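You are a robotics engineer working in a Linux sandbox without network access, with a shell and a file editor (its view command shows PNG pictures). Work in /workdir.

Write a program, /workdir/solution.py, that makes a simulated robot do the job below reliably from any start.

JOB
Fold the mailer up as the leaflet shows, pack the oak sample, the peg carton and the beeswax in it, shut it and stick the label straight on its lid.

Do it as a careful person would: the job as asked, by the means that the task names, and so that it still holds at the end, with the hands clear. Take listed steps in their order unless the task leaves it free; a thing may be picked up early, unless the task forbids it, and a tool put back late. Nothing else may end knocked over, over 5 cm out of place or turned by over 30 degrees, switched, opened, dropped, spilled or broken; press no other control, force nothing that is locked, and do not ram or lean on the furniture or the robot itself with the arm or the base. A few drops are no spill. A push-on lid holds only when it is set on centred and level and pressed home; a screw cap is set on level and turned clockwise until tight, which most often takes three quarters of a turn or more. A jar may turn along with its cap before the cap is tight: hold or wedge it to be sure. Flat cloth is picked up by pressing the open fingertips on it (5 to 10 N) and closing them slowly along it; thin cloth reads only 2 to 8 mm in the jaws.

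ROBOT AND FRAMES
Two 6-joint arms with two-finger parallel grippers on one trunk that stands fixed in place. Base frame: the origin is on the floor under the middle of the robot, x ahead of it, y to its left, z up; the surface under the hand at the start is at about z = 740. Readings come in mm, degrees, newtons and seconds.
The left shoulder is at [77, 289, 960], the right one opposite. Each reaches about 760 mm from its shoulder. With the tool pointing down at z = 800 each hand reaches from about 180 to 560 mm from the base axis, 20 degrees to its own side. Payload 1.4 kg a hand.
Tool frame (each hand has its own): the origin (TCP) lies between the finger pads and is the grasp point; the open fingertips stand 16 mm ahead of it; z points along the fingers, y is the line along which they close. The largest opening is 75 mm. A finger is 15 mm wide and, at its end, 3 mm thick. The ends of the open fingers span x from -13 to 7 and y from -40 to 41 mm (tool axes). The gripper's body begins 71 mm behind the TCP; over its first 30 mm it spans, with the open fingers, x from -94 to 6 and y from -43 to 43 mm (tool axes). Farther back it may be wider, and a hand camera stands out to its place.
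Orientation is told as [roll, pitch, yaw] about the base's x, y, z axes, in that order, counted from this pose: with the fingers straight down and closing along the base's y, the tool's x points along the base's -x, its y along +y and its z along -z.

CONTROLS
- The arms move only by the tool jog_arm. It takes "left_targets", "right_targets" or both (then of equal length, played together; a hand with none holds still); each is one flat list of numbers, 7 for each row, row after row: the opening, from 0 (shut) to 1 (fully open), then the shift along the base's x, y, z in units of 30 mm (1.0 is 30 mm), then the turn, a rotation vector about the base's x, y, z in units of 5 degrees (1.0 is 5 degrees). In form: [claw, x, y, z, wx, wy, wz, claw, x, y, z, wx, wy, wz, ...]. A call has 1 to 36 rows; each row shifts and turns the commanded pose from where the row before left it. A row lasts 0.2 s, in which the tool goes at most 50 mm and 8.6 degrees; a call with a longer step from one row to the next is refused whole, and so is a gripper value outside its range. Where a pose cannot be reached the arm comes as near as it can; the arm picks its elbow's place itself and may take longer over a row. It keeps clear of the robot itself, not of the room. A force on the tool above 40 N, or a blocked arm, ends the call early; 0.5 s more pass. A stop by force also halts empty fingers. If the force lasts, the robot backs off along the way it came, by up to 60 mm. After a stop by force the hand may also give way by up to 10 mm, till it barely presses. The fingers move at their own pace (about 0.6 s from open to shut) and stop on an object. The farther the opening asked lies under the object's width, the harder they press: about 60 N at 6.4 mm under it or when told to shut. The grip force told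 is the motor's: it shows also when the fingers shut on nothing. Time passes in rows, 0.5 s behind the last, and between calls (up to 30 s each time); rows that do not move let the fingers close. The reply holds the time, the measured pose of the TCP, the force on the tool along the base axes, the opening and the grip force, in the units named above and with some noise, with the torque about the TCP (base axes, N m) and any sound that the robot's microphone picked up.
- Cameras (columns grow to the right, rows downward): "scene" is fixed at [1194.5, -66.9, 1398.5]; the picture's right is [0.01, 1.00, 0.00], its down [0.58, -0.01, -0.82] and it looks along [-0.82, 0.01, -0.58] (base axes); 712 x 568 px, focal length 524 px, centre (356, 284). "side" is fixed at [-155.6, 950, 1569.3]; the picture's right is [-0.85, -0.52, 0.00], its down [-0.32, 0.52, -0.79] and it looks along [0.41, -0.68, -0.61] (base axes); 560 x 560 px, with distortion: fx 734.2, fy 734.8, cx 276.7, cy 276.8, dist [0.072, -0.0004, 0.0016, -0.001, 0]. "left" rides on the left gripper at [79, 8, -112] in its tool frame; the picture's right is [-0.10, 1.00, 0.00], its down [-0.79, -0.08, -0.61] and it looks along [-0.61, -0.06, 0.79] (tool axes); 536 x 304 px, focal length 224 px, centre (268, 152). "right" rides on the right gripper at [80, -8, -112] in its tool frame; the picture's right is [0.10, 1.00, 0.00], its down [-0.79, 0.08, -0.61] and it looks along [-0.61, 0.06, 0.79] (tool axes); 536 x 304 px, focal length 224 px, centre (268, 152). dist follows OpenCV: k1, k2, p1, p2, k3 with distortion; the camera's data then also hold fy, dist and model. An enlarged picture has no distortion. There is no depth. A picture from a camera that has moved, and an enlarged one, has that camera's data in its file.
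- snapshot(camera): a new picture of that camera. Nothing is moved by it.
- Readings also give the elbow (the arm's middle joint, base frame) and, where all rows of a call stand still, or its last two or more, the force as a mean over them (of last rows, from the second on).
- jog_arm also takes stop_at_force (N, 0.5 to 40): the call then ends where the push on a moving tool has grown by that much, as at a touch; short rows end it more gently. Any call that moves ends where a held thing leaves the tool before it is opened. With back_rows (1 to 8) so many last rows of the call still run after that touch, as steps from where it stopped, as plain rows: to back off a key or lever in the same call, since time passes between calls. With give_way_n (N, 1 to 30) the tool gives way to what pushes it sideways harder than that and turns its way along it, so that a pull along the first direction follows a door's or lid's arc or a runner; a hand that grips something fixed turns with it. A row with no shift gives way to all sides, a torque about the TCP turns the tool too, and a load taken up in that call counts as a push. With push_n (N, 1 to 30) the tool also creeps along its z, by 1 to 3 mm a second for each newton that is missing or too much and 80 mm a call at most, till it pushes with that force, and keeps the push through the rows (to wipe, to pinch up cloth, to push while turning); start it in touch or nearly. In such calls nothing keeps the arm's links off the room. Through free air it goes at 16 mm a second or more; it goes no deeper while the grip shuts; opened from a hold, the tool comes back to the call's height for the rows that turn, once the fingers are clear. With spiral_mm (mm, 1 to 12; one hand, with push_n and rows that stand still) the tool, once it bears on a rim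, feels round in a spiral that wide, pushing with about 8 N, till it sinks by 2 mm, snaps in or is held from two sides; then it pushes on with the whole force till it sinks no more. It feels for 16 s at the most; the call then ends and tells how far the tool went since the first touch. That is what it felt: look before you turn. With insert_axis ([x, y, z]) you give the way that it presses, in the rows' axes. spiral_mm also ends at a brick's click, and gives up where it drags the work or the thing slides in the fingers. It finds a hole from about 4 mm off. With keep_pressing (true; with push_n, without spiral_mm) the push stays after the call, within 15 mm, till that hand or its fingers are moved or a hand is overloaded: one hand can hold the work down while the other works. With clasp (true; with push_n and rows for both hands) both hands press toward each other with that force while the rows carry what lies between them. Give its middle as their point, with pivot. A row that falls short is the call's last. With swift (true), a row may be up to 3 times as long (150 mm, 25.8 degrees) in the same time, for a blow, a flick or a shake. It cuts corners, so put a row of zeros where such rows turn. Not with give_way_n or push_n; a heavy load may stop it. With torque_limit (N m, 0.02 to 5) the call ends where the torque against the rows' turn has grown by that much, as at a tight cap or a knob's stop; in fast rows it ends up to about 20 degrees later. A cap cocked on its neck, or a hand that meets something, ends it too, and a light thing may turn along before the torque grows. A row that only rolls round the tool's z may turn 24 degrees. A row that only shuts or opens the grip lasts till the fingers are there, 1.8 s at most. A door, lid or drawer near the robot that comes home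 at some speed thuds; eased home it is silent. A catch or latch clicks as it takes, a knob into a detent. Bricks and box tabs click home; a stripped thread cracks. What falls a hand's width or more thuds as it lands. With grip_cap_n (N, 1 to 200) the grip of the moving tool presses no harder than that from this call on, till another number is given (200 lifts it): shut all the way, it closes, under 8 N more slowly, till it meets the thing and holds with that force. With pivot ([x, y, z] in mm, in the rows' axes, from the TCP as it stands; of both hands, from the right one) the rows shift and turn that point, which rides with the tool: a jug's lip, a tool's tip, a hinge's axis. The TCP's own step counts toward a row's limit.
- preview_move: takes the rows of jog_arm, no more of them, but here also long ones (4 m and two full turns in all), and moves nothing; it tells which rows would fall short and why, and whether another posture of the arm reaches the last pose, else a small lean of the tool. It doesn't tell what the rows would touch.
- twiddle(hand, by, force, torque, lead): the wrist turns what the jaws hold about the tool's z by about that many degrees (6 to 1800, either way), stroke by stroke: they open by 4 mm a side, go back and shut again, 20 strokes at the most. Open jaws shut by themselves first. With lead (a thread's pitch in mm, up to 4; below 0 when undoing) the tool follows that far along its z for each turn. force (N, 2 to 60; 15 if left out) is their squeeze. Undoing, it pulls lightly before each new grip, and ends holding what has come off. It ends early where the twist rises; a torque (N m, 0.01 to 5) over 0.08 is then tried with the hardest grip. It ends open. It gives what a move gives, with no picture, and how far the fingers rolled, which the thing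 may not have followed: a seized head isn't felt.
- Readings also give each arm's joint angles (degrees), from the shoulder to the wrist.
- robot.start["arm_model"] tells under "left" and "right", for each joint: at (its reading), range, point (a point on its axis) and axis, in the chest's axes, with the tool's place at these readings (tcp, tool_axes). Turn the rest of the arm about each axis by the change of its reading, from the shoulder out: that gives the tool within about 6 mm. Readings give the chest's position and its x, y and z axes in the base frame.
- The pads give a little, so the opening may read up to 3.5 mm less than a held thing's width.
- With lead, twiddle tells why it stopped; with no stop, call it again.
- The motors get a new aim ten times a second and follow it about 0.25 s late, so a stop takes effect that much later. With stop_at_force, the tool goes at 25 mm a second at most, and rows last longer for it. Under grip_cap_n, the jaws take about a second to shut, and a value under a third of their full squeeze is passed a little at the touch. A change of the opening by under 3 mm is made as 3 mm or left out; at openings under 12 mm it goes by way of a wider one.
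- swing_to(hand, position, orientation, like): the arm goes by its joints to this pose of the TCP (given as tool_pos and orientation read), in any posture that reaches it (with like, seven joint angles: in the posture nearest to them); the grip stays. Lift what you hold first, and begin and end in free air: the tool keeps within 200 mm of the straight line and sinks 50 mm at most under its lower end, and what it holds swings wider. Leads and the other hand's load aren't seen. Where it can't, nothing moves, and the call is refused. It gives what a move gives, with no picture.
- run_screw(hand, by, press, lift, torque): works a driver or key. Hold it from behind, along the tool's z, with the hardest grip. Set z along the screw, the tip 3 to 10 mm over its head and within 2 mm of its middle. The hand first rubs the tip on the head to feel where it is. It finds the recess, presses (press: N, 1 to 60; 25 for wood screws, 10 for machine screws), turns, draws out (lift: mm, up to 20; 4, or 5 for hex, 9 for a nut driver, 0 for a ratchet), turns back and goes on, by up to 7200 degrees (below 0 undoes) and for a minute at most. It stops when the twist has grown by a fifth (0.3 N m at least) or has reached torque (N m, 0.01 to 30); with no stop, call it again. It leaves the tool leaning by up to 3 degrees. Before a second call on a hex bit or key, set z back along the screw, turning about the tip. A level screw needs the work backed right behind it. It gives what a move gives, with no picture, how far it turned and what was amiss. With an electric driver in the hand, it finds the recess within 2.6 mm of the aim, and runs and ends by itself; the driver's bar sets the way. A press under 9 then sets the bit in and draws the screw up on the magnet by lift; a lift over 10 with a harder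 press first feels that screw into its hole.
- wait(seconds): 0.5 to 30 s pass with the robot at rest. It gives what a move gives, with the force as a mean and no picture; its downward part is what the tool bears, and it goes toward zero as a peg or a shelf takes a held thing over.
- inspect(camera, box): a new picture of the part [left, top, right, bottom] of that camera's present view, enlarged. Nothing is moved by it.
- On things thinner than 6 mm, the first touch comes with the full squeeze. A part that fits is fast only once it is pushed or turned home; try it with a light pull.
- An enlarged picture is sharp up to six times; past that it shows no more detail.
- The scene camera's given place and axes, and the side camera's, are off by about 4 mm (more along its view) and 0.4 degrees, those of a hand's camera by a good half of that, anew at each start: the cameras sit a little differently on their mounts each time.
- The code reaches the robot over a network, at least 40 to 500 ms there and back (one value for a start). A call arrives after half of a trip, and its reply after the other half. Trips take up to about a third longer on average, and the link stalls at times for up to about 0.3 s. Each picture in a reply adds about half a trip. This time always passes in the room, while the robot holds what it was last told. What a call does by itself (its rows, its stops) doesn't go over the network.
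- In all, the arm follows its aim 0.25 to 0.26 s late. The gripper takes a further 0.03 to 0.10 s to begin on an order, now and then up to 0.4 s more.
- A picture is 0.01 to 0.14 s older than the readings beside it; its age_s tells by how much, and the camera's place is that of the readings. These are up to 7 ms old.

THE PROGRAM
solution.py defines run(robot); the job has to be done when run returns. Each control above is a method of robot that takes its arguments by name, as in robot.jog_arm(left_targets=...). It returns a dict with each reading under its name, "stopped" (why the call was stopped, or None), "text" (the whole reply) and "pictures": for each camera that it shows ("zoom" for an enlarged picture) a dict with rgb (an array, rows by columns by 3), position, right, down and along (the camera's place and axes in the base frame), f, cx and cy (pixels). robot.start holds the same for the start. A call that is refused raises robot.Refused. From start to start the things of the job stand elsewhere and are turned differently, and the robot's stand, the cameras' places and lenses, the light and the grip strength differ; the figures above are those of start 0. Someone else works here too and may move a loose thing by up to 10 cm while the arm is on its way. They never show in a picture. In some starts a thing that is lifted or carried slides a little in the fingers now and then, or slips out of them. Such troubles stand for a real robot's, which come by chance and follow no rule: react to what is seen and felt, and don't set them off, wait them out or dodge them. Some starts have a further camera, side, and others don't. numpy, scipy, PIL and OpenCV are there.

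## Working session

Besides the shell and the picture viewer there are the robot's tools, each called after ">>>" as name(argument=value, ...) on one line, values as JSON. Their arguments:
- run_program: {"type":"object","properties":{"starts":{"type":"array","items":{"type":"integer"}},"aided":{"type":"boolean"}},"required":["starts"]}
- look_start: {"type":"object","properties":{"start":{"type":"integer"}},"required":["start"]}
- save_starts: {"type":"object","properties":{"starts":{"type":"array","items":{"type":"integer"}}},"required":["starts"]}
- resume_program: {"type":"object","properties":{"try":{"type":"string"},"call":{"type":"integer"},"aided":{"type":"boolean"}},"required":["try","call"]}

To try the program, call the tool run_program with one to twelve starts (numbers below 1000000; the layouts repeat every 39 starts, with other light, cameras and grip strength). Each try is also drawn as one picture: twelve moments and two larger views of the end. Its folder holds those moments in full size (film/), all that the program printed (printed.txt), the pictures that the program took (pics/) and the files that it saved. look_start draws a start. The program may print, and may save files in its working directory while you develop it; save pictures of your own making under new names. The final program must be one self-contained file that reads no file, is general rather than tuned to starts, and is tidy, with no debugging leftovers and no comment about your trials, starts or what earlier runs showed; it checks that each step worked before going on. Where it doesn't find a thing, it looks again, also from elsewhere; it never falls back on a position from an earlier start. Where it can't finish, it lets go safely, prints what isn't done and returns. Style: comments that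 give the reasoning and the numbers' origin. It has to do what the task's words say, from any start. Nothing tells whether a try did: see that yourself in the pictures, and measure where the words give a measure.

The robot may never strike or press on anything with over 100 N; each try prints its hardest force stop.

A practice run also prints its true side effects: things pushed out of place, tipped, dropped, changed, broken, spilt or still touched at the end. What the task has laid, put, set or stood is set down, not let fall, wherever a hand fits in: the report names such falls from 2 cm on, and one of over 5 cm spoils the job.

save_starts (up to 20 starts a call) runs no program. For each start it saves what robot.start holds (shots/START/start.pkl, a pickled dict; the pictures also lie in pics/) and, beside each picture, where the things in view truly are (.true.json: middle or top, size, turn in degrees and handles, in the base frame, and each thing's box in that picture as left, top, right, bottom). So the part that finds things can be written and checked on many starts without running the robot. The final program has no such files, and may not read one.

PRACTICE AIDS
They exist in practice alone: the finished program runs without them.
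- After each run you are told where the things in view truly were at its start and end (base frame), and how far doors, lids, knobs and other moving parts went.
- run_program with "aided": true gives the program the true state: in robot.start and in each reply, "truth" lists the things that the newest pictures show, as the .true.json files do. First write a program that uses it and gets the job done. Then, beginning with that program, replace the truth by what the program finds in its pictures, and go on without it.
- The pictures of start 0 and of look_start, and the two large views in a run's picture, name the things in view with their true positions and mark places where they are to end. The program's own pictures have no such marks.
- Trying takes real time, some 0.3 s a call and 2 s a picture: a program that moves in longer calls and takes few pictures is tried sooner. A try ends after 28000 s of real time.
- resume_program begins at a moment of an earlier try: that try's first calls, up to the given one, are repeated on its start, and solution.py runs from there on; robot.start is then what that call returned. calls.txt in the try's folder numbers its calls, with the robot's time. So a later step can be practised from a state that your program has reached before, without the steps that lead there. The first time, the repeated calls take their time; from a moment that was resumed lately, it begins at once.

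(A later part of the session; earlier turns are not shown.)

>>> run_program(starts=[1,2,4,6,10,12,20,36,71,0], aided=true)

```text
start 1: the program ran to its end; ended at 1124 s after 718 calls; force stops 2, the hardest at 44 N; side effects: none; picture: runs/060_start1/film.png
truly, at the start (base frame, mm): mailer middle [437.0, 38.0, 741.0], turned -90.0 degrees; oak sample middle [615.0, 257.0, 748.0], turned -134.0 degrees; mailer inside top [441.0, 38.0, 743.0], turned -90.0 degrees; peg carton middle [537.0, 432.0, 748.0], turned 128.0 degrees; beeswax middle [336.0, 284.0, 748.0], turned 161.0 degrees; label middle [360.0, -294.0, 815.0], turned -118.0 degrees; mailer left inner wall middle [439.0, 241.0, 741.0], turned to 0.0 degrees (shut 90.0, open 0.0); label feeder middle [389.0, -310.0, 777.0], turned -118.0 degrees; mailer left wall top middle [438.0, 204.0, 741.0], turned to 0.0 degrees (shut 90.0, open 0.0); mailer left front ear middle [346.0, 155.0, 741.0], turned to -0.0 degrees (shut 90.0, open 0.0); mailer left outer wall middle [438.0, 166.0, 741.0], turned to -0.0 degrees (shut 90.0, open 0.0); mailer left back ear middle [530.0, 154.0, 741.0], turned to 0.0 degrees (shut 90.0, open 0.0); mailer front wall middle [344.0, 39.0, 741.0], turned to 0.0 degrees (shut 90.0, open 0.0); mailer back wall middle [531.0, 37.0, 741.0], turned to -0.0 degrees (shut 90.0, open 0.0); mailer left lid wing middle [624.0, 144.0, 741.0], turned to 0.0 degrees (shut 90.0, open 0.0); mailer right inner wall middle [436.0, -165.0, 741.0], turned to 0.0 degrees (shut 90.0, open 0.0)
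truly, at the end (base frame, mm): mailer middle [387.0, 43.0, 742.0], turned -88.0 degrees; oak sample middle [474.0, 355.0, 748.0], turned 135.0 degrees; mailer inside top [391.0, 43.0, 743.0], turned -88.0 degrees; peg carton middle [537.0, 432.0, 748.0], turned 128.0 degrees; beeswax middle [327.0, 344.0, 748.0], turned -145.0 degrees; label middle [346.0, -337.0, 815.0], turned -98.0 degrees; mailer right inner wall middle [393.0, -111.0, 796.0], turned to 67.5 degrees (shut 90.0, open 0.0); mailer left inner wall middle [381.0, 244.0, 762.0], turned to 0.7 degrees (shut 90.0, open 0.0); mailer right wall top middle [393.0, -119.0, 762.0], turned to 26.2 degrees (shut 90.0, open 0.0); mailer left wall top middle [382.0, 208.0, 755.0], turned to 0.6 degrees (shut 90.0, open 0.0); mailer right front ear middle [333.0, -54.0, 784.0], turned to 77.7 degrees (shut 90.0, open 0.0); mailer right outer wall middle [392.0, -83.0, 750.0], turned to 14.9 degrees (shut 90.0, open 0.0); mailer left outer wall middle [383.0, 171.0, 748.0], turned to 10.4 degrees (shut 90.0, open 0.0); mailer left back ear middle [450.0, 141.0, 783.0], turned to 76.9 degrees (shut 90.0, open 0.0); mailer right back ear middle [456.0, -45.0, 783.0], turned to 87.9 degrees (shut 90.0, open 0.0); mailer left front ear middle [327.0, 131.0, 784.0], turned to 90.3 degrees (shut 90.0, open 0.0)
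truly, parts that move: mailer left inner wall turns from 90 (shut) to 0 (open) degrees: 0 at the start, -0.8 to 7.8 on the way, 0.7 at the end; mailer left wall top turns from 90 (shut) to 0 (open) degrees: 0 at the start, -1.5 to 8.6 on the way, 0.6 at the end; mailer left front ear turns from 90 (shut) to 0 (open) degrees: -0 at the start, -0 to 172 on the way, 90.3 at the end; mailer left outer wall turns from 90 (shut) to 0 (open) degrees: -0 at the start, -4.2 to 48.1 on the way, 10.4 at the end; mailer left back ear turns from 90 (shut) to 0 (open) degrees: 0 at the start, 0 to 172 on the way, 76.9 at the end; mailer front wall turns from 90 (shut) to 0 (open) degrees: 0 at the start, -1.2 to 92.3 on the way, 53.5 at the end; mailer back wall turns from 90 (shut) to 0 (open) degrees: -0 at the start, -0.2 to 92.3 on the way, 70.1 at the end; mailer left lid wing turns from 90 (shut) to 0 (open) degrees: 0 at the start, 0 to 1.4 on the way, 0.9 at the end

start 2: the program ran to its end; ended at 834 s after 576 calls; force stops 0; side effects: none; picture: runs/060_start2/film.png
truly, at the start (base frame, mm): mailer middle [402.0, -41.0, 741.0], turned -139.0 degrees; oak sample middle [377.0, 330.0, 748.0], turned 68.0 degrees; mailer inside top [405.0, -44.0, 743.0], turned -139.0 degrees; peg carton middle [558.0, 217.0, 748.0], turned -108.0 degrees; beeswax middle [327.0, 172.0, 748.0], turned -91.0 degrees; label middle [471.0, -411.0, 815.0], turned -67.0 degrees; mailer right outer wall middle [306.0, -125.0, 741.0], turned to -0.0 degrees (shut 90.0, open 0.0); mailer right wall top middle [278.0, -150.0, 741.0], turned to -0.0 degrees (shut 90.0, open 0.0); mailer right inner wall middle [250.0, -175.0, 741.0], turned to -0.0 degrees (shut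 90.0, open 0.0); mailer right back ear middle [376.0, -187.0, 741.0], turned to 0.0 degrees (shut 90.0, open 0.0); mailer right front ear middle [254.0, -49.0, 741.0], turned to -0.0 degrees (shut 90.0, open 0.0); mailer back wall middle [464.0, -111.0, 741.0], turned to -0.0 degrees (shut 90.0, open 0.0); mailer front wall middle [340.0, 29.0, 741.0], turned to 0.0 degrees (shut 90.0, open 0.0); mailer right lid wing middle [444.0, -251.0, 741.0], turned to 0.0 degrees (shut 90.0, open 0.0); mailer lid middle [525.0, -180.0, 741.0], turned to -0.0 degrees (shut 90.0, open 0.0); mailer left front ear middle [428.0, 106.0, 741.0], turned to -0.0 degrees (shut 90.0, open 0.0)
truly, at the end (base frame, mm): mailer middle [293.0, -209.0, 765.0], turned -77.0 degrees; oak sample middle [377.0, 330.0, 748.0], turned 68.0 degrees; mailer inside top [297.0, -208.0, 765.0], turned -77.0 degrees; peg carton middle [517.0, 352.0, 748.0], turned 135.0 degrees; beeswax middle [457.0, 299.0, 748.0], turned -57.0 degrees; label middle [471.0, -411.0, 815.0], turned -67.0 degrees; mailer back wall middle [377.0, -189.0, 752.0], turned to 42.6 degrees (shut 90.0, open 0.0); mailer right back ear middle [389.0, -282.0, 777.0], turned to 83.2 degrees (shut 90.0, open 0.0); mailer right inner wall middle [347.0, -308.0, 834.0], turned to 66.3 degrees (shut 90.0, open 0.0); mailer lid middle [464.0, -168.0, 756.0], turned to -26.3 degrees (shut 90.0, open 0.0); mailer right outer wall middle [329.0, -319.0, 789.0], turned to 49.0 degrees (shut 90.0, open 0.0); mailer left back ear middle [346.0, -95.0, 776.0], turned to 71.5 degrees (shut 90.0, open 0.0); mailer right wall top middle [346.0, -339.0, 816.0], turned to 36.5 degrees (shut 90.0, open 0.0); mailer right front ear middle [279.0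, -307.0, 827.0], turned to 83.7 degrees (shut 90.0, open 0.0); mailer right lid wing middle [489.0, -273.0, 756.0], turned to -0.4 degrees (shut 90.0, open 0.0); mailer front wall middle [233.0, -223.0, 822.0], turned to 53.2 degrees (shut 90.0, open 0.0)
truly, parts that move: mailer right outer wall turns from 90 (shut) to 0 (open) degrees: -0 at the start, -3.1 to 90.4 on the way, 49 at the end; mailer right wall top turns from 90 (shut) to 0 (open) degrees: -0 at the start, -0.6 to 75.6 on the way, 36.5 at the end; mailer right inner wall turns from 90 (shut) to 0 (open) degrees: -0 at the start, -0.3 to 118.8 on the way, 66.3 at the end; mailer right back ear turns from 90 (shut) to 0 (open) degrees: 0 at the start, 0 to 172 on the way, 83.2 at the end; mailer right front ear turns from 90 (shut) to 0 (open) degrees: -0 at the start, -0 to 172 on the way, 83.7 at the end; mailer back wall turns from 90 (shut) to 0 (open) degrees: -0 at the start, -0.2 to 92.3 on the way, 42.6 at the end; mailer front wall turns from 90 (shut) to 0 (open) degrees: 0 at the start, -1.7 to 92.3 on the way, 53.2 at the end; mailer right lid wing turns from 90 (shut) to 0 (open) degrees: 0 at the start, -0.4 to 1.3 on the way, -0.4 at the end

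start 4: the program ran to its end; ended at 1166 s after 664 calls; force stops 0; side effects: none; picture: runs/060_start4/film.png
truly, at the start (base frame, mm): mailer middle [412.0, -100.0, 741.0], turned -81.0 degrees; oak sample middle [504.0, 176.0, 748.0], turned -1.0 degrees; mailer inside top [416.0, -99.0, 743.0], turned -81.0 degrees; peg carton middle [463.0, 306.0, 748.0], turned -84.0 degrees; beeswax middle [292.0, 222.0, 748.0], turned -53.0 degrees; label middle [318.0, -481.0, 815.0], turned -75.0 degrees; mailer front wall middle [320.0, -113.0, 741.0], turned to 0.0 degrees (shut 90.0, open 0.0); mailer right front ear middle [338.0, -228.0, 741.0], turned to -0.0 degrees (shut 90.0, open 0.0); mailer left front ear middle [304.0, 2.0, 741.0], turned to -0.0 degrees (shut 90.0, open 0.0); mailer left inner wall middle [382.0, 101.0, 741.0], turned to 0.0 degrees (shut 90.0, open 0.0); mailer right outer wall middle [431.0, -226.0, 741.0], turned to -0.0 degrees (shut 90.0, open 0.0); mailer left wall top middle [387.0, 64.0, 741.0], turned to 0.0 degrees (shut 90.0, open 0.0); mailer left outer wall middle [393.0, 27.0, 741.0], turned to -0.0 degrees (shut 90.0, open 0.0); mailer right wall top middle [437.0, -264.0, 741.0], turned to 0.0 degrees (shut 90.0, open 0.0); mailer right inner wall middle [442.0, -301.0, 741.0], turned to 0.0 degrees (shut 90.0, open 0.0); mailer back wall middle [505.0, -86.0, 741.0], turned to -0.0 degrees (shut 90.0, open 0.0)
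truly, at the end (base frame, mm): mailer middle [369.0, -79.0, 742.0], turned -85.0 degrees; oak sample middle [378.0, 272.0, 748.0], turned -90.0 degrees; mailer inside top [373.0, -78.0, 743.0], turned -85.0 degrees; peg carton middle [463.0, 306.0, 748.0], turned -84.0 degrees; beeswax middle [295.0, 350.0, 748.0], turned 2.0 degrees; label middle [318.0, -481.0, 815.0], turned -76.0 degrees; mailer right inner wall middle [384.0, -259.0, 788.0], turned to 50.5 degrees (shut 90.0, open 0.0); mailer left inner wall middle [353.0, 119.0, 773.0], turned to 0.6 degrees (shut 90.0, open 0.0); mailer right wall top middle [383.0, -243.0, 755.0], turned to 6.2 degrees (shut 90.0, open 0.0); mailer left wall top middle [356.0, 84.0, 762.0], turned to 0.4 degrees (shut 90.0, open 0.0); mailer right outer wall middle [380.0, -206.0, 748.0], turned to 10.7 degrees (shut 90.0, open 0.0); mailer left outer wall middle [359.0, 47.0, 751.0], turned to 16.1 degrees (shut 90.0, open 0.0); mailer left front ear middle [303.0, 5.0, 784.0], turned to 91.6 degrees (shut 90.0, open 0.0); mailer right front ear middle [318.0, -173.0, 784.0], turned to 91.6 degrees (shut 90.0, open 0.0); mailer right back ear middle [441.0, -164.0, 784.0], turned to 87.4 degrees (shut 90.0, open 0.0); mailer left back ear middle [426.0, 16.0, 784.0], turned to 91.5 degrees (shut 90.0, open 0.0)
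truly, parts that move: mailer front wall turns from 90 (shut) to 0 (open) degrees: 0 at the start, -1.1 to 92.3 on the way, 51.4 at the end; mailer right front ear turns from 90 (shut) to 0 (open) degrees: -0 at the start, -0 to 172 on the way, 91.6 at the end; mailer left front ear turns from 90 (shut) to 0 (open) degrees: -0 at the start, -0 to 172 on the way, 91.6 at the end; mailer left inner wall turns from 90 (shut) to 0 (open) degrees: 0 at the start, -0.5 to 8 on the way, 0.6 at the end; mailer right outer wall turns from 90 (shut) to 0 (open) degrees: -0 at the start, -2.7 to 90.7 on the way, 10.7 at the end; mailer left wall top turns from 90 (shut) to 0 (open) degrees: 0 at the start, -0.9 to 8.8 on the way, 0.4 at the end; mailer left outer wall turns from 90 (shut) to 0 (open) degrees: -0 at the start, -4.5 to 47.4 on the way, 16.1 at the end; mailer right wall top turns from 90 (shut) to 0 (open) degrees: 0 at the start, -0.4 to 18.8 on the way, 6.2 at the end

start 6: the program ran to its end; ended at 937 s after 627 calls; force stops 0; side effects: care box lid is still touched; care box flap is still touched; picture: runs/060_start6/film.png
truly, at the start (base frame, mm): mailer middle [274.0, -94.0, 741.0], turned -88.0 degrees; oak sample middle [466.0, 149.0, 748.0], turned -97.0 degrees; mailer inside top [278.0, -94.0, 743.0], turned -88.0 degrees; peg carton middle [361.0, 220.0, 748.0], turned 70.0 degrees; beeswax middle [255.0, 235.0, 748.0], turned 60.0 degrees; label middle [486.0, -346.0, 815.0], turned -91.0 degrees; mailer back wall middle [367.0, -92.0, 741.0], turned to -0.0 degrees (shut 90.0, open 0.0); mailer right back ear middle [369.0, -208.0, 741.0], turned to 0.0 degrees (shut 90.0, open 0.0); mailer right outer wall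 middle [277.0, -222.0, 741.0], turned to -0.0 degrees (shut 90.0, open 0.0); mailer front wall middle [180.0, -97.0, 741.0], turned to -0.0 degrees (shut 90.0, open 0.0); mailer right wall top middle [278.0, -260.0, 741.0], turned to 0.0 degrees (shut 90.0, open 0.0); mailer lid middle [459.0, -89.0, 741.0], turned to -0.0 degrees (shut 90.0, open 0.0); mailer left wall top middle [269.0, 72.0, 741.0], turned to 0.0 degrees (shut 90.0, open 0.0); mailer left inner wall middle [268.0, 109.0, 741.0], turned to 0.0 degrees (shut 90.0, open 0.0); mailer right front ear middle [185.0, -213.0, 741.0], turned to -0.0 degrees (shut 90.0, open 0.0); mailer left back ear middle [362.0, 25.0, 741.0], turned to 0.0 degrees (shut 90.0, open 0.0)
truly, at the end (base frame, mm): mailer middle [398.0, 35.0, 815.0], turned -86.0 degrees; mailer inside top [402.0, 36.0, 815.0], turned -86.0 degrees; peg carton middle [393.0, 81.0, 797.0], turned 94.0 degrees; beeswax middle [390.0, 104.0, 794.0], turned 76.0 degrees; label middle [486.0, -346.0, 815.0], turned -91.0 degrees; mailer left lid wing middle [399.0, 174.0, 816.0], turned to 85.2 degrees (shut 90.0, open 0.0); mailer tuck flap middle [371.0, 161.0, 914.0], turned to 85.8 degrees (shut 90.0, open 0.0); mailer lid middle [426.0, 133.0, 889.0], turned to 24.5 degrees (shut 90.0, open 0.0); mailer left wall top middle [390.0, 144.0, 786.0], turned to 90.2 degrees (shut 90.0, open 0.0); mailer left inner wall middle [392.0, 115.0, 767.0], turned to 89.7 degrees (shut 90.0, open 0.0); mailer left outer wall middle [392.0, 119.0, 762.0], turned to 89.6 degrees (shut 90.0, open 0.0); mailer front wall middle [337.0, 57.0, 836.0], turned to 89.4 degrees (shut 90.0, open 0.0); mailer right lid wing middle [407.0, 74.0, 946.0], turned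 to 92.7 degrees (shut 90.0, open 0.0); mailer back wall middle [455.0, 67.0, 836.0], turned to 90.2 degrees (shut 90.0, open 0.0); mailer right wall top middle [399.0, 34.0, 928.0], turned to 85.9 degrees (shut 90.0, open 0.0); mailer right inner wall middle [400.0, 10.0, 905.0], turned to 93.5 degrees (shut 90.0, open 0.0)
truly, parts that move: mailer back wall turns from 90 (shut) to 0 (open) degrees: -0 at the start, -0.1 to 92.3 on the way, 90.2 at the end; mailer right back ear turns from 90 (shut) to 0 (open) degrees: 0 at the start, 0 to 172 on the way, 89.5 at the end; mailer right outer wall turns from 90 (shut) to 0 (open) degrees: -0 at the start, -3.3 to 90.4 on the way, 89.6 at the end; mailer front wall turns from 90 (shut) to 0 (open) degrees: -0 at the start, -0.9 to 92.3 on the way, 89.4 at the end; mailer right wall top turns from 90 (shut) to 0 (open) degrees: 0 at the start, -0.8 to 97.8 on the way, 85.9 at the end; mailer lid turns from 90 (shut) to 0 (open) degrees: -0 at the start, -62.5 to 24.7 on the way, 24.5 at the end; mailer left wall top turns from 90 (shut) to 0 (open) degrees: 0 at the start, -0.7 to 98 on the way, 90.2 at the end; mailer left inner wall turns from 90 (shut) to 0 (open) degrees: 0 at the start, -0.4 to 101.9 on the way, 89.7 at the end

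start 10: the program ran to its end; ended at 774 s after 488 calls; force stops 0; side effects: none; picture: runs/060_start10/film.png
truly, at the start (base frame, mm): mailer middle [374.0, -68.0, 741.0], turned -106.0 degrees; oak sample middle [582.0, 151.0, 748.0], turned -108.0 degrees; mailer inside top [378.0, -69.0, 743.0], turned -106.0 degrees; peg carton middle [432.0, 296.0, 748.0], turned -166.0 degrees; beeswax middle [310.0, 185.0, 748.0], turned 161.0 degrees; label middle [481.0, -500.0, 815.0], turned -68.0 degrees; mailer left front ear middle [318.0, 70.0, 741.0], turned to -0.0 degrees (shut 90.0, open 0.0); mailer front wall middle [285.0, -42.0, 741.0], turned to 0.0 degrees (shut 90.0, open 0.0); mailer left outer wall middle [410.0, 56.0, 741.0], turned to -0.0 degrees (shut 90.0, open 0.0); mailer left wall top middle [420.0, 92.0, 741.0], turned to 0.0 degrees (shut 90.0, open 0.0); mailer left inner wall middle [430.0, 128.0, 741.0], turned to 0.0 degrees (shut 90.0, open 0.0); mailer right inner wall middle [319.0, -263.0, 741.0], turned to 0.0 degrees (shut 90.0, open 0.0); mailer right front ear middle [254.0, -154.0, 741.0], turned to -0.0 degrees (shut 90.0, open 0.0); label feeder middle [511.0, -487.0, 777.0], turned -68.0 degrees; mailer left back ear middle [495.0, 19.0, 741.0], turned to 0.0 degrees (shut 90.0, open 0.0); mailer right wall top middle [329.0, -227.0, 741.0], turned to 0.0 degrees (shut 90.0, open 0.0)
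truly, at the end (base frame, mm): mailer middle [350.0, -87.0, 742.0], turned -61.0 degrees; oak sample middle [515.0, 342.0, 748.0], turned 142.0 degrees; mailer inside top [354.0, -85.0, 743.0], turned -61.0 degrees; peg carton middle [432.0, 296.0, 748.0], turned -166.0 degrees; beeswax middle [331.0, 251.0, 748.0], turned -79.0 degrees; label middle [481.0, -500.0, 815.0], turned -68.0 degrees; mailer right wall top middle [421.0, -214.0, 791.0], turned to 36.9 degrees (shut 90.0, open 0.0); mailer right inner wall middle [408.0, -190.0, 813.0], turned to 67.2 degrees (shut 90.0, open 0.0); mailer left inner wall middle [252.0, 89.0, 759.0], turned to 0.6 degrees (shut 90.0, open 0.0); mailer left wall top middle [270.0, 57.0, 752.0], turned to 0.5 degrees (shut 90.0, open 0.0); mailer right outer wall middle [408.0, -191.0, 764.0], turned to 41.4 degrees (shut 90.0, open 0.0); mailer left outer wall middle [288.0, 24.0, 747.0], turned to 8.7 degrees (shut 90.0, open 0.0); mailer left front ear middle [255.0, -34.0, 784.0], turned to 83.7 degrees (shut 90.0, open 0.0); mailer right front ear middle [343.0, -193.0, 784.0], turned to 91.2 degrees (shut 90.0, open 0.0); mailer right back ear middle [458.0, -133.0, 782.0], turned to 83.6 degrees (shut 90.0, open 0.0); mailer left back ear middle [369.0, 56.0, 761.0], turned to 1.7 degrees (shut 90.0, open 0.0)
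truly, parts that move: mailer left front ear turns from 90 (shut) to 0 (open) degrees: -0 at the start, -0 to 172 on the way, 83.7 at the end; mailer front wall turns from 90 (shut) to 0 (open) degrees: 0 at the start, -2.1 to 92.3 on the way, 53.5 at the end; mailer left outer wall turns from 90 (shut) to 0 (open) degrees: -0 at the start, -5.9 to 47.5 on the way, 8.7 at the end; mailer left wall top turns from 90 (shut) to 0 (open) degrees: 0 at the start, -1.5 to 8.7 on the way, 0.5 at the end; mailer left inner wall turns from 90 (shut) to 0 (open) degrees: 0 at the start, -1.3 to 7.8 on the way, 0.6 at the end; mailer right inner wall turns from 90 (shut) to 0 (open) degrees: 0 at the start, -0.6 to 119.1 on the way, 67.2 at the end; mailer right front ear turns from 90 (shut) to 0 (open) degrees: -0 at the start, -0 to 172 on the way, 91.2 at the end; mailer left back ear turns from 90 (shut) to 0 (open) degrees: 0 at the start, -9.5 to 172 on the way, 1.7 at the end

start 12: the program ran to its end; ended at 929 s after 621 calls; force stops 0; side effects: care box right inner is still touched; picture: runs/060_start12/film.png
truly, at the start (base frame, mm): mailer middle [261.0, -35.0, 741.0], turned -93.0 degrees; oak sample middle [339.0, 271.0, 748.0], turned 152.0 degrees; mailer inside top [265.0, -35.0, 743.0], turned -93.0 degrees; peg carton middle [481.0, 137.0, 748.0], turned 4.0 degrees; beeswax middle [463.0, 258.0, 748.0], turned 60.0 degrees; label middle [379.0, -460.0, 815.0], turned -84.0 degrees; mailer right back ear middle [346.0, -157.0, 741.0], turned to 0.0 degrees (shut 90.0, open 0.0); mailer right outer wall middle [254.0, -163.0, 741.0], turned to -0.0 degrees (shut 90.0, open 0.0); mailer back wall middle [355.0, -41.0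, 741.0], turned to -0.0 degrees (shut 90.0, open 0.0); mailer right wall top middle [251.0, -201.0, 741.0], turned to 0.0 degrees (shut 90.0, open 0.0); mailer right lid wing middle [440.0, -153.0, 741.0], turned to 0.0 degrees (shut 90.0, open 0.0); mailer right inner wall middle [249.0, -238.0, 741.0], turned to 0.0 degrees (shut 90.0, open 0.0); mailer left wall top middle [271.0, 131.0, 741.0], turned to 0.0 degrees (shut 90.0, open 0.0); mailer left outer wall middle [268.0, 93.0, 741.0], turned to -0.0 degrees (shut 90.0, open 0.0); mailer left back ear middle [360.0, 76.0, 741.0], turned to 0.0 degrees (shut 90.0, open 0.0); mailer left inner wall middle [273.0, 168.0, 741.0], turned to 0.0 degrees (shut 90.0, open 0.0)
truly, at the end (base frame, mm): mailer middle [305.0, -154.0, 752.0], turned -65.0 degrees; oak sample middle [339.0, 271.0, 748.0], turned 152.0 degrees; mailer inside top [308.0, -152.0, 753.0], turned -65.0 degrees; peg carton middle [461.0, 353.0, 748.0], turned 0.0 degrees; beeswax middle [463.0, 292.0, 748.0], turned 59.0 degrees; label middle [379.0, -460.0, 815.0], turned -84.0 degrees; mailer right front ear middle [299.0, -264.0, 804.0], turned to 74.1 degrees (shut 90.0, open 0.0); mailer right inner wall middle [380.0, -298.0, 800.0], turned to 58.2 degrees (shut 90.0, open 0.0); mailer right wall top middle [375.0, -302.0, 765.0], turned to 31.0 degrees (shut 90.0, open 0.0); mailer right outer wall middle [359.0, -270.0, 757.0], turned to 8.9 degrees (shut 90.0, open 0.0); mailer left lid wing middle [418.0, 17.0, 773.0], turned to 1.1 degrees (shut 90.0, open 0.0); mailer front wall middle [237.0, -185.0, 793.0], turned to 52.2 degrees (shut 90.0, open 0.0); mailer right back ear middle [409.0, -206.0, 781.0], turned to 89.1 degrees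 (shut 90.0, open 0.0); mailer left back ear middle [333.0, -42.0, 781.0], turned to 89.4 degrees (shut 90.0, open 0.0); mailer left inner wall middle [220.0, 30.0, 753.0], turned to 0.8 degrees (shut 90.0, open 0.0); mailer left wall top middle [235.0, -3.0, 752.0], turned to 0.7 degrees (shut 90.0, open 0.0)
truly, parts that move: mailer right back ear turns from 90 (shut) to 0 (open) degrees: 0 at the start, 0 to 172 on the way, 89.1 at the end; mailer right outer wall turns from 90 (shut) to 0 (open) degrees: -0 at the start, -2.9 to 90.4 on the way, 8.9 at the end; mailer back wall turns from 90 (shut) to 0 (open) degrees: -0 at the start, -0.1 to 92.3 on the way, 86.6 at the end; mailer right wall top turns from 90 (shut) to 0 (open) degrees: 0 at the start, -0.5 to 74.2 on the way, 31 at the end; mailer right lid wing turns from 90 (shut) to 0 (open) degrees: 0 at the start, 0 to 1.3 on the way, 0.9 at the end; mailer right inner wall turns from 90 (shut) to 0 (open) degrees: 0 at the start, -0.2 to 121.4 on the way, 58.2 at the end; mailer left wall top turns from 90 (shut) to 0 (open) degrees: 0 at the start, -0.6 to 8.3 on the way, 0.7 at the end; mailer left outer wall turns from 90 (shut) to 0 (open) degrees: -0 at the start, -22.9 to 48.9 on the way, -0.1 at the end

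start 20: the program ran to its end; ended at 1234 s after 638 calls; force stops 0; side effects: none; picture: runs/060_start20/film.png
truly, at the start (base frame, mm): mailer middle [511.0, -18.0, 741.0], turned 8.0 degrees; oak sample middle [526.0, 396.0, 748.0], turned -82.0 degrees; mailer inside top [511.0, -14.0, 743.0], turned 8.0 degrees; peg carton middle [339.0, 399.0, 748.0], turned -168.0 degrees; beeswax middle [338.0, 262.0, 748.0], turned -155.0 degrees; label middle [487.0, -371.0, 815.0], turned -86.0 degrees; mailer left inner wall middle [310.0, -46.0, 741.0], turned to 0.0 degrees (shut 90.0, open 0.0); mailer left wall top middle [347.0, -41.0, 741.0], turned to 0.0 degrees (shut 90.0, open 0.0); mailer left outer wall middle [385.0, -35.0, 741.0], turned to -0.0 degrees (shut 90.0, open 0.0); mailer left front ear middle [409.0, -125.0, 741.0], turned to -0.0 degrees (shut 90.0, open 0.0); mailer left back ear middle [383.0, 58.0, 741.0], turned to 0.0 degrees (shut 90.0, open 0.0); mailer front wall middle [524.0, -110.0, 741.0], turned to 0.0 degrees (shut 90.0, open 0.0); mailer left lid wing middle [379.0, 151.0, 741.0], turned to 0.0 degrees (shut 90.0, open 0.0); mailer tuck flap middle [474.0, 253.0, 741.0], turned to -0.0 degrees (shut 90.0, open 0.0); mailer back wall middle [498.0, 75.0, 741.0], turned to -0.0 degrees (shut 90.0, open 0.0); mailer lid middle [486.0, 166.0, 741.0], turned to -0.0 degrees (shut 90.0, open 0.0)
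truly, at the end (base frame, mm): mailer middle [406.0, -5.0, 741.0], turned -92.0 degrees; oak sample middle [407.0, -3.0, 751.0], turned 89.0 degrees; mailer inside top [410.0, -5.0, 743.0], turned -92.0 degrees; peg carton middle [406.0, -10.0, 767.0], turned 89.0 degrees; beeswax middle [404.0, -2.0, 783.0], turned -113.0 degrees; label middle [405.0, -27.0, 810.0], turned -92.0 degrees; mailer right wall top middle [403.0, -95.0, 810.0], turned to 93.1 degrees (shut 90.0, open 0.0); mailer left wall top middle [410.0, 85.0, 811.0], turned to 87.2 degrees (shut 90.0, open 0.0); mailer right outer wall middle [403.0, -98.0, 776.0], turned to 89.6 degrees (shut 90.0, open 0.0); mailer left outer wall middle [410.0, 89.0, 776.0], turned to 89.6 degrees (shut 90.0, open 0.0); mailer right inner wall middle [403.0, -91.0, 776.0], turned to 86.3 degrees (shut 90.0, open 0.0); mailer right front ear middle [370.0, -94.0, 775.0], turned to 89.5 degrees (shut 90.0, open 0.0); mailer right back ear middle [435.0, -96.0, 774.0], turned to 89.5 degrees (shut 90.0, open 0.0); mailer left front ear middle [377.0, 86.0, 775.0], turned to 89.9 degrees (shut 90.0, open 0.0); mailer right lid wing middle [404.0, -84.0, 783.0], turned to 95.7 degrees (shut 90.0, open 0.0); mailer left inner wall middle [410.0, 82.0, 777.0], turned to 92.2 degrees (shut 90.0, open 0.0)
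truly, parts that move: mailer left inner wall turns from 90 (shut) to 0 (open) degrees: 0 at the start, 0 to 104.8 on the way, 92.2 at the end; mailer left wall top turns from 90 (shut) to 0 (open) degrees: 0 at the start, 0 to 98 on the way, 87.2 at the end; mailer left outer wall turns from 90 (shut) to 0 (open) degrees: -0 at the start, -0 to 90.4 on the way, 89.6 at the end; mailer left front ear turns from 90 (shut) to 0 (open) degrees: -0 at the start, -0 to 172 on the way, 89.9 at the end; mailer left back ear turns from 90 (shut) to 0 (open) degrees: 0 at the start, 0 to 172 on the way, 89.9 at the end; mailer front wall turns from 90 (shut) to 0 (open) degrees: 0 at the start, -0.8 to 92.3 on the way, 89.3 at the end; mailer left lid wing turns from 90 (shut) to 0 (open) degrees: 0 at the start, 0 to 172 on the way, 94.4 at the end; mailer tuck flap turns from 90 (shut) to 0 (open) degrees: -0 at the start, -0 to 112.1 on the way, 88.4 at the end

start 36: the program ran to its end; ended at 695 s after 448 calls; force stops 0; side effects: none; picture: runs/060_start36/film.png
truly, at the start (base frame, mm): mailer middle [357.0, 104.0, 741.0], turned -159.0 degrees; oak sample middle [445.0, 355.0, 748.0], turned -67.0 degrees; mailer inside top [359.0, 100.0, 743.0], turned -159.0 degrees; peg carton middle [272.0, 295.0, 748.0], turned 155.0 degrees; beeswax middle [405.0, 465.0, 748.0], turned 132.0 degrees; label middle [294.0, -345.0, 815.0], turned -94.0 degrees; mailer right back ear middle [281.0, -24.0, 741.0], turned to 0.0 degrees (shut 90.0, open 0.0); mailer right outer wall middle [238.0, 58.0, 741.0], turned to -0.0 degrees (shut 90.0, open 0.0); mailer right wall top middle [202.0, 45.0, 741.0], turned to -0.0 degrees (shut 90.0,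 open 0.0); mailer back wall middle [391.0, 16.0, 741.0], turned to -0.0 degrees (shut 90.0, open 0.0); mailer right inner wall middle [168.0, 32.0, 741.0], turned to -0.0 degrees (shut 90.0, open 0.0); mailer right lid wing middle [323.0, -108.0, 741.0], turned to 0.0 degrees (shut 90.0, open 0.0); mailer lid middle [423.0, -70.0, 741.0], turned to -0.0 degrees (shut 90.0, open 0.0); mailer right front ear middle [216.0, 149.0, 741.0], turned to -0.0 degrees (shut 90.0, open 0.0); mailer left front ear middle [433.0, 231.0, 741.0], turned to -0.0 degrees (shut 90.0, open 0.0); mailer front wall middle [324.0, 191.0, 741.0], turned to 0.0 degrees (shut 90.0, open 0.0)
truly, at the end (base frame, mm): mailer middle [407.0, -62.0, 758.0], turned -51.0 degrees; oak sample middle [436.0, 351.0, 748.0], turned -1.0 degrees; mailer inside top [410.0, -59.0, 758.0], turned -51.0 degrees; peg carton middle [272.0, 295.0, 748.0], turned 155.0 degrees; beeswax middle [405.0, 465.0, 748.0], turned 132.0 degrees; label middle [294.0, -345.0, 815.0], turned -94.0 degrees; mailer left inner wall middle [288.0, 99.0, 784.0], turned to 0.3 degrees (shut 90.0, open 0.0); mailer left wall top middle [309.0, 69.0, 775.0], turned to 0.1 degrees (shut 90.0, open 0.0); mailer right wall top middle [505.0, -160.0, 812.0], turned to 34.5 degrees (shut 90.0, open 0.0); mailer right inner wall middle [491.0, -133.0, 831.0], turned to 66.0 degrees (shut 90.0, open 0.0); mailer left outer wall middle [330.0, 39.0, 766.0], turned to 14.2 degrees (shut 90.0, open 0.0); mailer right outer wall middle [485.0, -148.0, 783.0], turned to 50.5 degrees (shut 90.0, open 0.0); mailer left front ear middle [316.0, -19.0, 815.0], turned to 88.8 degrees (shut 90.0, open 0.0); mailer right front ear middle [430.0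, -163.0, 815.0], turned to 82.9 degrees (shut 90.0, open 0.0); mailer left back ear middle [404.0, 63.0, 778.0], turned to 68.2 degrees (shut 90.0, open 0.0); mailer right back ear middle [524.0, -89.0, 780.0], turned to 82.6 degrees (shut 90.0, open 0.0)
truly, parts that move: mailer right back ear turns from 90 (shut) to 0 (open) degrees: 0 at the start, 0 to 172 on the way, 82.6 at the end; mailer right outer wall turns from 90 (shut) to 0 (open) degrees: -0 at the start, -3.3 to 90.4 on the way, 50.5 at the end; mailer right wall top turns from 90 (shut) to 0 (open) degrees: -0 at the start, -0.6 to 76.7 on the way, 34.5 at the end; mailer back wall turns from 90 (shut) to 0 (open) degrees: -0 at the start, -0.2 to 92.3 on the way, 42.6 at the end; mailer right inner wall turns from 90 (shut) to 0 (open) degrees: -0 at the start, -0.3 to 123.8 on the way, 66 at the end; mailer right lid wing turns from 90 (shut) to 0 (open) degrees: 0 at the start, 0 to 1.3 on the way, 1.3 at the end; mailer lid turns from 90 (shut) to 0 (open) degrees: -0 at the start, -66.1 to 0.1 on the way, -29.1 at the end; mailer right front ear turns from 90 (shut) to 0 (open) degrees: -0 at the start, -0 to 172 on the way, 82.9 at the end

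start 71: the program ran to its end; ended at 1093 s after 720 calls; force stops 0; side effects: none; picture: runs/060_start71/film.png
truly, at the start (base frame, mm): mailer middle [353.0, -7.0, 741.0], turned -92.0 degrees; oak sample middle [530.0, 212.0, 748.0], turned 17.0 degrees; mailer inside top [357.0, -7.0, 743.0], turned -92.0 degrees; peg carton middle [457.0, 341.0, 748.0], turned 40.0 degrees; beeswax middle [287.0, 333.0, 748.0], turned 145.0 degrees; label middle [359.0, -343.0, 815.0], turned -80.0 degrees; mailer right front ear middle [257.0, -120.0, 741.0], turned to -0.0 degrees (shut 90.0, open 0.0); mailer front wall middle [260.0, -4.0, 741.0], turned to 0.0 degrees (shut 90.0, open 0.0); mailer right outer wall middle [349.0, -134.0, 741.0], turned to -0.0 degrees (shut 90.0, open 0.0); mailer left inner wall middle [359.0, 196.0, 741.0], turned to 0.0 degrees (shut 90.0, open 0.0); mailer left wall top middle [358.0, 159.0, 741.0], turned to 0.0 degrees (shut 90.0, open 0.0); mailer right wall top middle [348.0, -172.0, 741.0], turned to 0.0 degrees (shut 90.0, open 0.0); mailer left outer wall middle [357.0, 121.0, 741.0], turned to -0.0 degrees (shut 90.0, open 0.0); mailer left front ear middle [264.0, 112.0, 741.0], turned to -0.0 degrees (shut 90.0, open 0.0); mailer right inner wall middle [347.0, -210.0, 741.0], turned to 0.0 degrees (shut 90.0, open 0.0); mailer right back ear middle [442.0, -125.0, 741.0], turned to 0.0 degrees (shut 90.0, open 0.0)
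truly, at the end (base frame, mm): mailer middle [391.0, 5.0, 741.0], turned -92.0 degrees; oak sample middle [384.0, 2.0, 751.0], turned -93.0 degrees; mailer inside top [395.0, 5.0, 743.0], turned -92.0 degrees; peg carton middle [384.0, 2.0, 767.0], turned -93.0 degrees; beeswax middle [387.0, 17.0, 783.0], turned 133.0 degrees; label middle [388.0, -19.0, 810.0], turned -92.0 degrees; mailer left wall top middle [395.0, 95.0, 810.0], turned to 93.0 degrees (shut 90.0, open 0.0); mailer right wall top middle [388.0, -85.0, 811.0], turned to 84.7 degrees (shut 90.0, open 0.0); mailer left outer wall middle [395.0, 99.0, 776.0], turned to 89.6 degrees (shut 90.0, open 0.0); mailer left front ear middle [362.0, 97.0, 775.0], turned to 89.6 degrees (shut 90.0, open 0.0); mailer right outer wall middle [387.0, -88.0, 776.0], turned to 89.6 degrees (shut 90.0, open 0.0); mailer left inner wall middle [395.0, 92.0, 776.0], turned to 86.4 degrees (shut 90.0, open 0.0); mailer left lid wing middle [396.0, 85.0, 783.0], turned to 94.5 degrees (shut 90.0, open 0.0); mailer right inner wall middle [388.0, -81.0, 777.0], turned to 94.7 degrees (shut 90.0, open 0.0); mailer right front ear middle [355.0, -84.0, 775.0], turned to 89.5 degrees (shut 90.0, open 0.0); mailer right lid wing middle [389.0, -75.0, 783.0], turned to 93.7 degrees (shut 90.0, open 0.0)
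truly, parts that move: mailer right front ear turns from 90 (shut) to 0 (open) degrees: -0 at the start, -0 to 172 on the way, 89.5 at the end; mailer front wall turns from 90 (shut) to 0 (open) degrees: 0 at the start, -1.7 to 92.3 on the way, 89.3 at the end; mailer right outer wall turns from 90 (shut) to 0 (open) degrees: -0 at the start, -2.7 to 90.4 on the way, 89.6 at the end; mailer left inner wall turns from 90 (shut) to 0 (open) degrees: 0 at the start, -1.2 to 102.7 on the way, 86.4 at the end; mailer left wall top turns from 90 (shut) to 0 (open) degrees: 0 at the start, -1.6 to 98.1 on the way, 93 at the end; mailer right wall top turns from 90 (shut) to 0 (open) degrees: 0 at the start, -0.5 to 98 on the way, 84.7 at the end; mailer left outer wall turns from 90 (shut) to 0 (open) degrees: -0 at the start, -4.9 to 90.4 on the way, 89.6 at the end; mailer left front ear turns from 90 (shut) to 0 (open) degrees: -0 at the start, -0 to 172 on the way, 89.6 at the end

start 0: the program ran to its end; ended at 388 s after 269 calls; force stops 0; side effects: none; picture: runs/060_start0/film.png
truly, at the start (base frame, mm): mailer middle [351.0, -181.0, 741.0], turned -100.0 degrees; oak sample middle [370.0, 132.0, 748.0], turned -42.0 degrees; mailer inside top [355.0, -181.0, 743.0], turned -100.0 degrees; peg carton middle [431.0, 276.0, 748.0], turned -57.0 degrees; beeswax middle [258.0, 293.0, 748.0], turned -12.0 degrees; label middle [443.0, -487.0, 815.0], turned -50.0 degrees; mailer front wall middle [259.0, -164.0, 741.0], turned to 0.0 degrees (shut 90.0, open 0.0); mailer back wall middle [443.0, -197.0, 741.0], turned to -0.0 degrees (shut 90.0, open 0.0); mailer right outer wall middle [329.0, -307.0, 741.0], turned to -0.0 degrees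 (shut 90.0, open 0.0); mailer left inner wall middle [386.0, 20.0, 741.0], turned to 0.0 degrees (shut 90.0, open 0.0); mailer right front ear middle [240.0, -279.0, 741.0], turned to -0.0 degrees (shut 90.0, open 0.0); mailer right back ear middle [421.0, -311.0, 741.0], turned to 0.0 degrees (shut 90.0, open 0.0); mailer left outer wall middle [373.0, -54.0, 741.0], turned to -0.0 degrees (shut 90.0, open 0.0); mailer left wall top middle [379.0, -17.0, 741.0], turned to 0.0 degrees (shut 90.0, open 0.0); mailer right wall top middle [322.0, -344.0, 741.0], turned to 0.0 degrees (shut 90.0, open 0.0); mailer left front ear middle [280.0, -50.0, 741.0], turned to -0.0 degrees (shut 90.0, open 0.0)
truly, at the end (base frame, mm): mailer middle [343.0, -120.0, 742.0], turned -89.0 degrees; oak sample middle [332.0, 369.0, 748.0], turned 0.0 degrees; mailer inside top [347.0, -120.0, 743.0], turned -89.0 degrees; peg carton middle [431.0, 276.0, 748.0], turned -57.0 degrees; beeswax middle [258.0, 293.0, 748.0], turned -12.0 degrees; label middle [443.0, -487.0, 815.0], turned -50.0 degrees; mailer left inner wall middle [340.0, 83.0, 742.0], turned to 0.0 degrees (shut 90.0, open 0.0); mailer right inner wall middle [347.0, -323.0, 742.0], turned to -0.0 degrees (shut 90.0, open 0.0); mailer left wall top middle [341.0, 46.0, 742.0], turned to 0.0 degrees (shut 90.0, open 0.0); mailer right wall top middle [346.0, -286.0, 742.0], turned to -0.0 degrees (shut 90.0, open 0.0); mailer left outer wall middle [342.0, 8.0, 742.0], turned to 0.5 degrees (shut 90.0, open 0.0); mailer right outer wall middle [345.0, -248.0, 742.0], turned to 0.0 degrees (shut 90.0, open 0.0); mailer right front ear middle [253.0, -211.0, 768.0], turned to 91.3 degrees (shut 90.0, open 0.0); mailer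 left front ear middle [250.0, -33.0, 768.0], turned to 92.3 degrees (shut 90.0, open 0.0); mailer left back ear middle [434.0, -30.0, 768.0], turned to 92.7 degrees (shut 90.0, open 0.0); mailer right back ear middle [437.0, -209.0, 768.0], turned to 90.0 degrees (shut 90.0, open 0.0)
truly, parts that move: mailer front wall turns from 90 (shut) to 0 (open) degrees: 0 at the start, 0 to 0 on the way, -0 at the end; mailer back wall turns from 90 (shut) to 0 (open) degrees: -0 at the start, -0 to 0.4 on the way, 0.1 at the end; mailer right outer wall turns from 90 (shut) to 0 (open) degrees: -0 at the start, -0 to -0 on the way, 0 at the end; mailer left inner wall turns from 90 (shut) to 0 (open) degrees: 0 at the start, 0 to 0 on the way, 0 at the end; mailer right front ear turns from 90 (shut) to 0 (open) degrees: -0 at the start, -0 to 172 on the way, 91.3 at the end; mailer right back ear turns from 90 (shut) to 0 (open) degrees: 0 at the start, 0 to 172 on the way, 90 at the end; mailer left outer wall turns from 90 (shut) to 0 (open) degrees: -0 at the start, -0 to 0.5 on the way, 0.5 at the end; mailer left wall top turns from 90 (shut) to 0 (open) degrees: 0 at the start, 0 to 0 on the way, 0 at the end
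```

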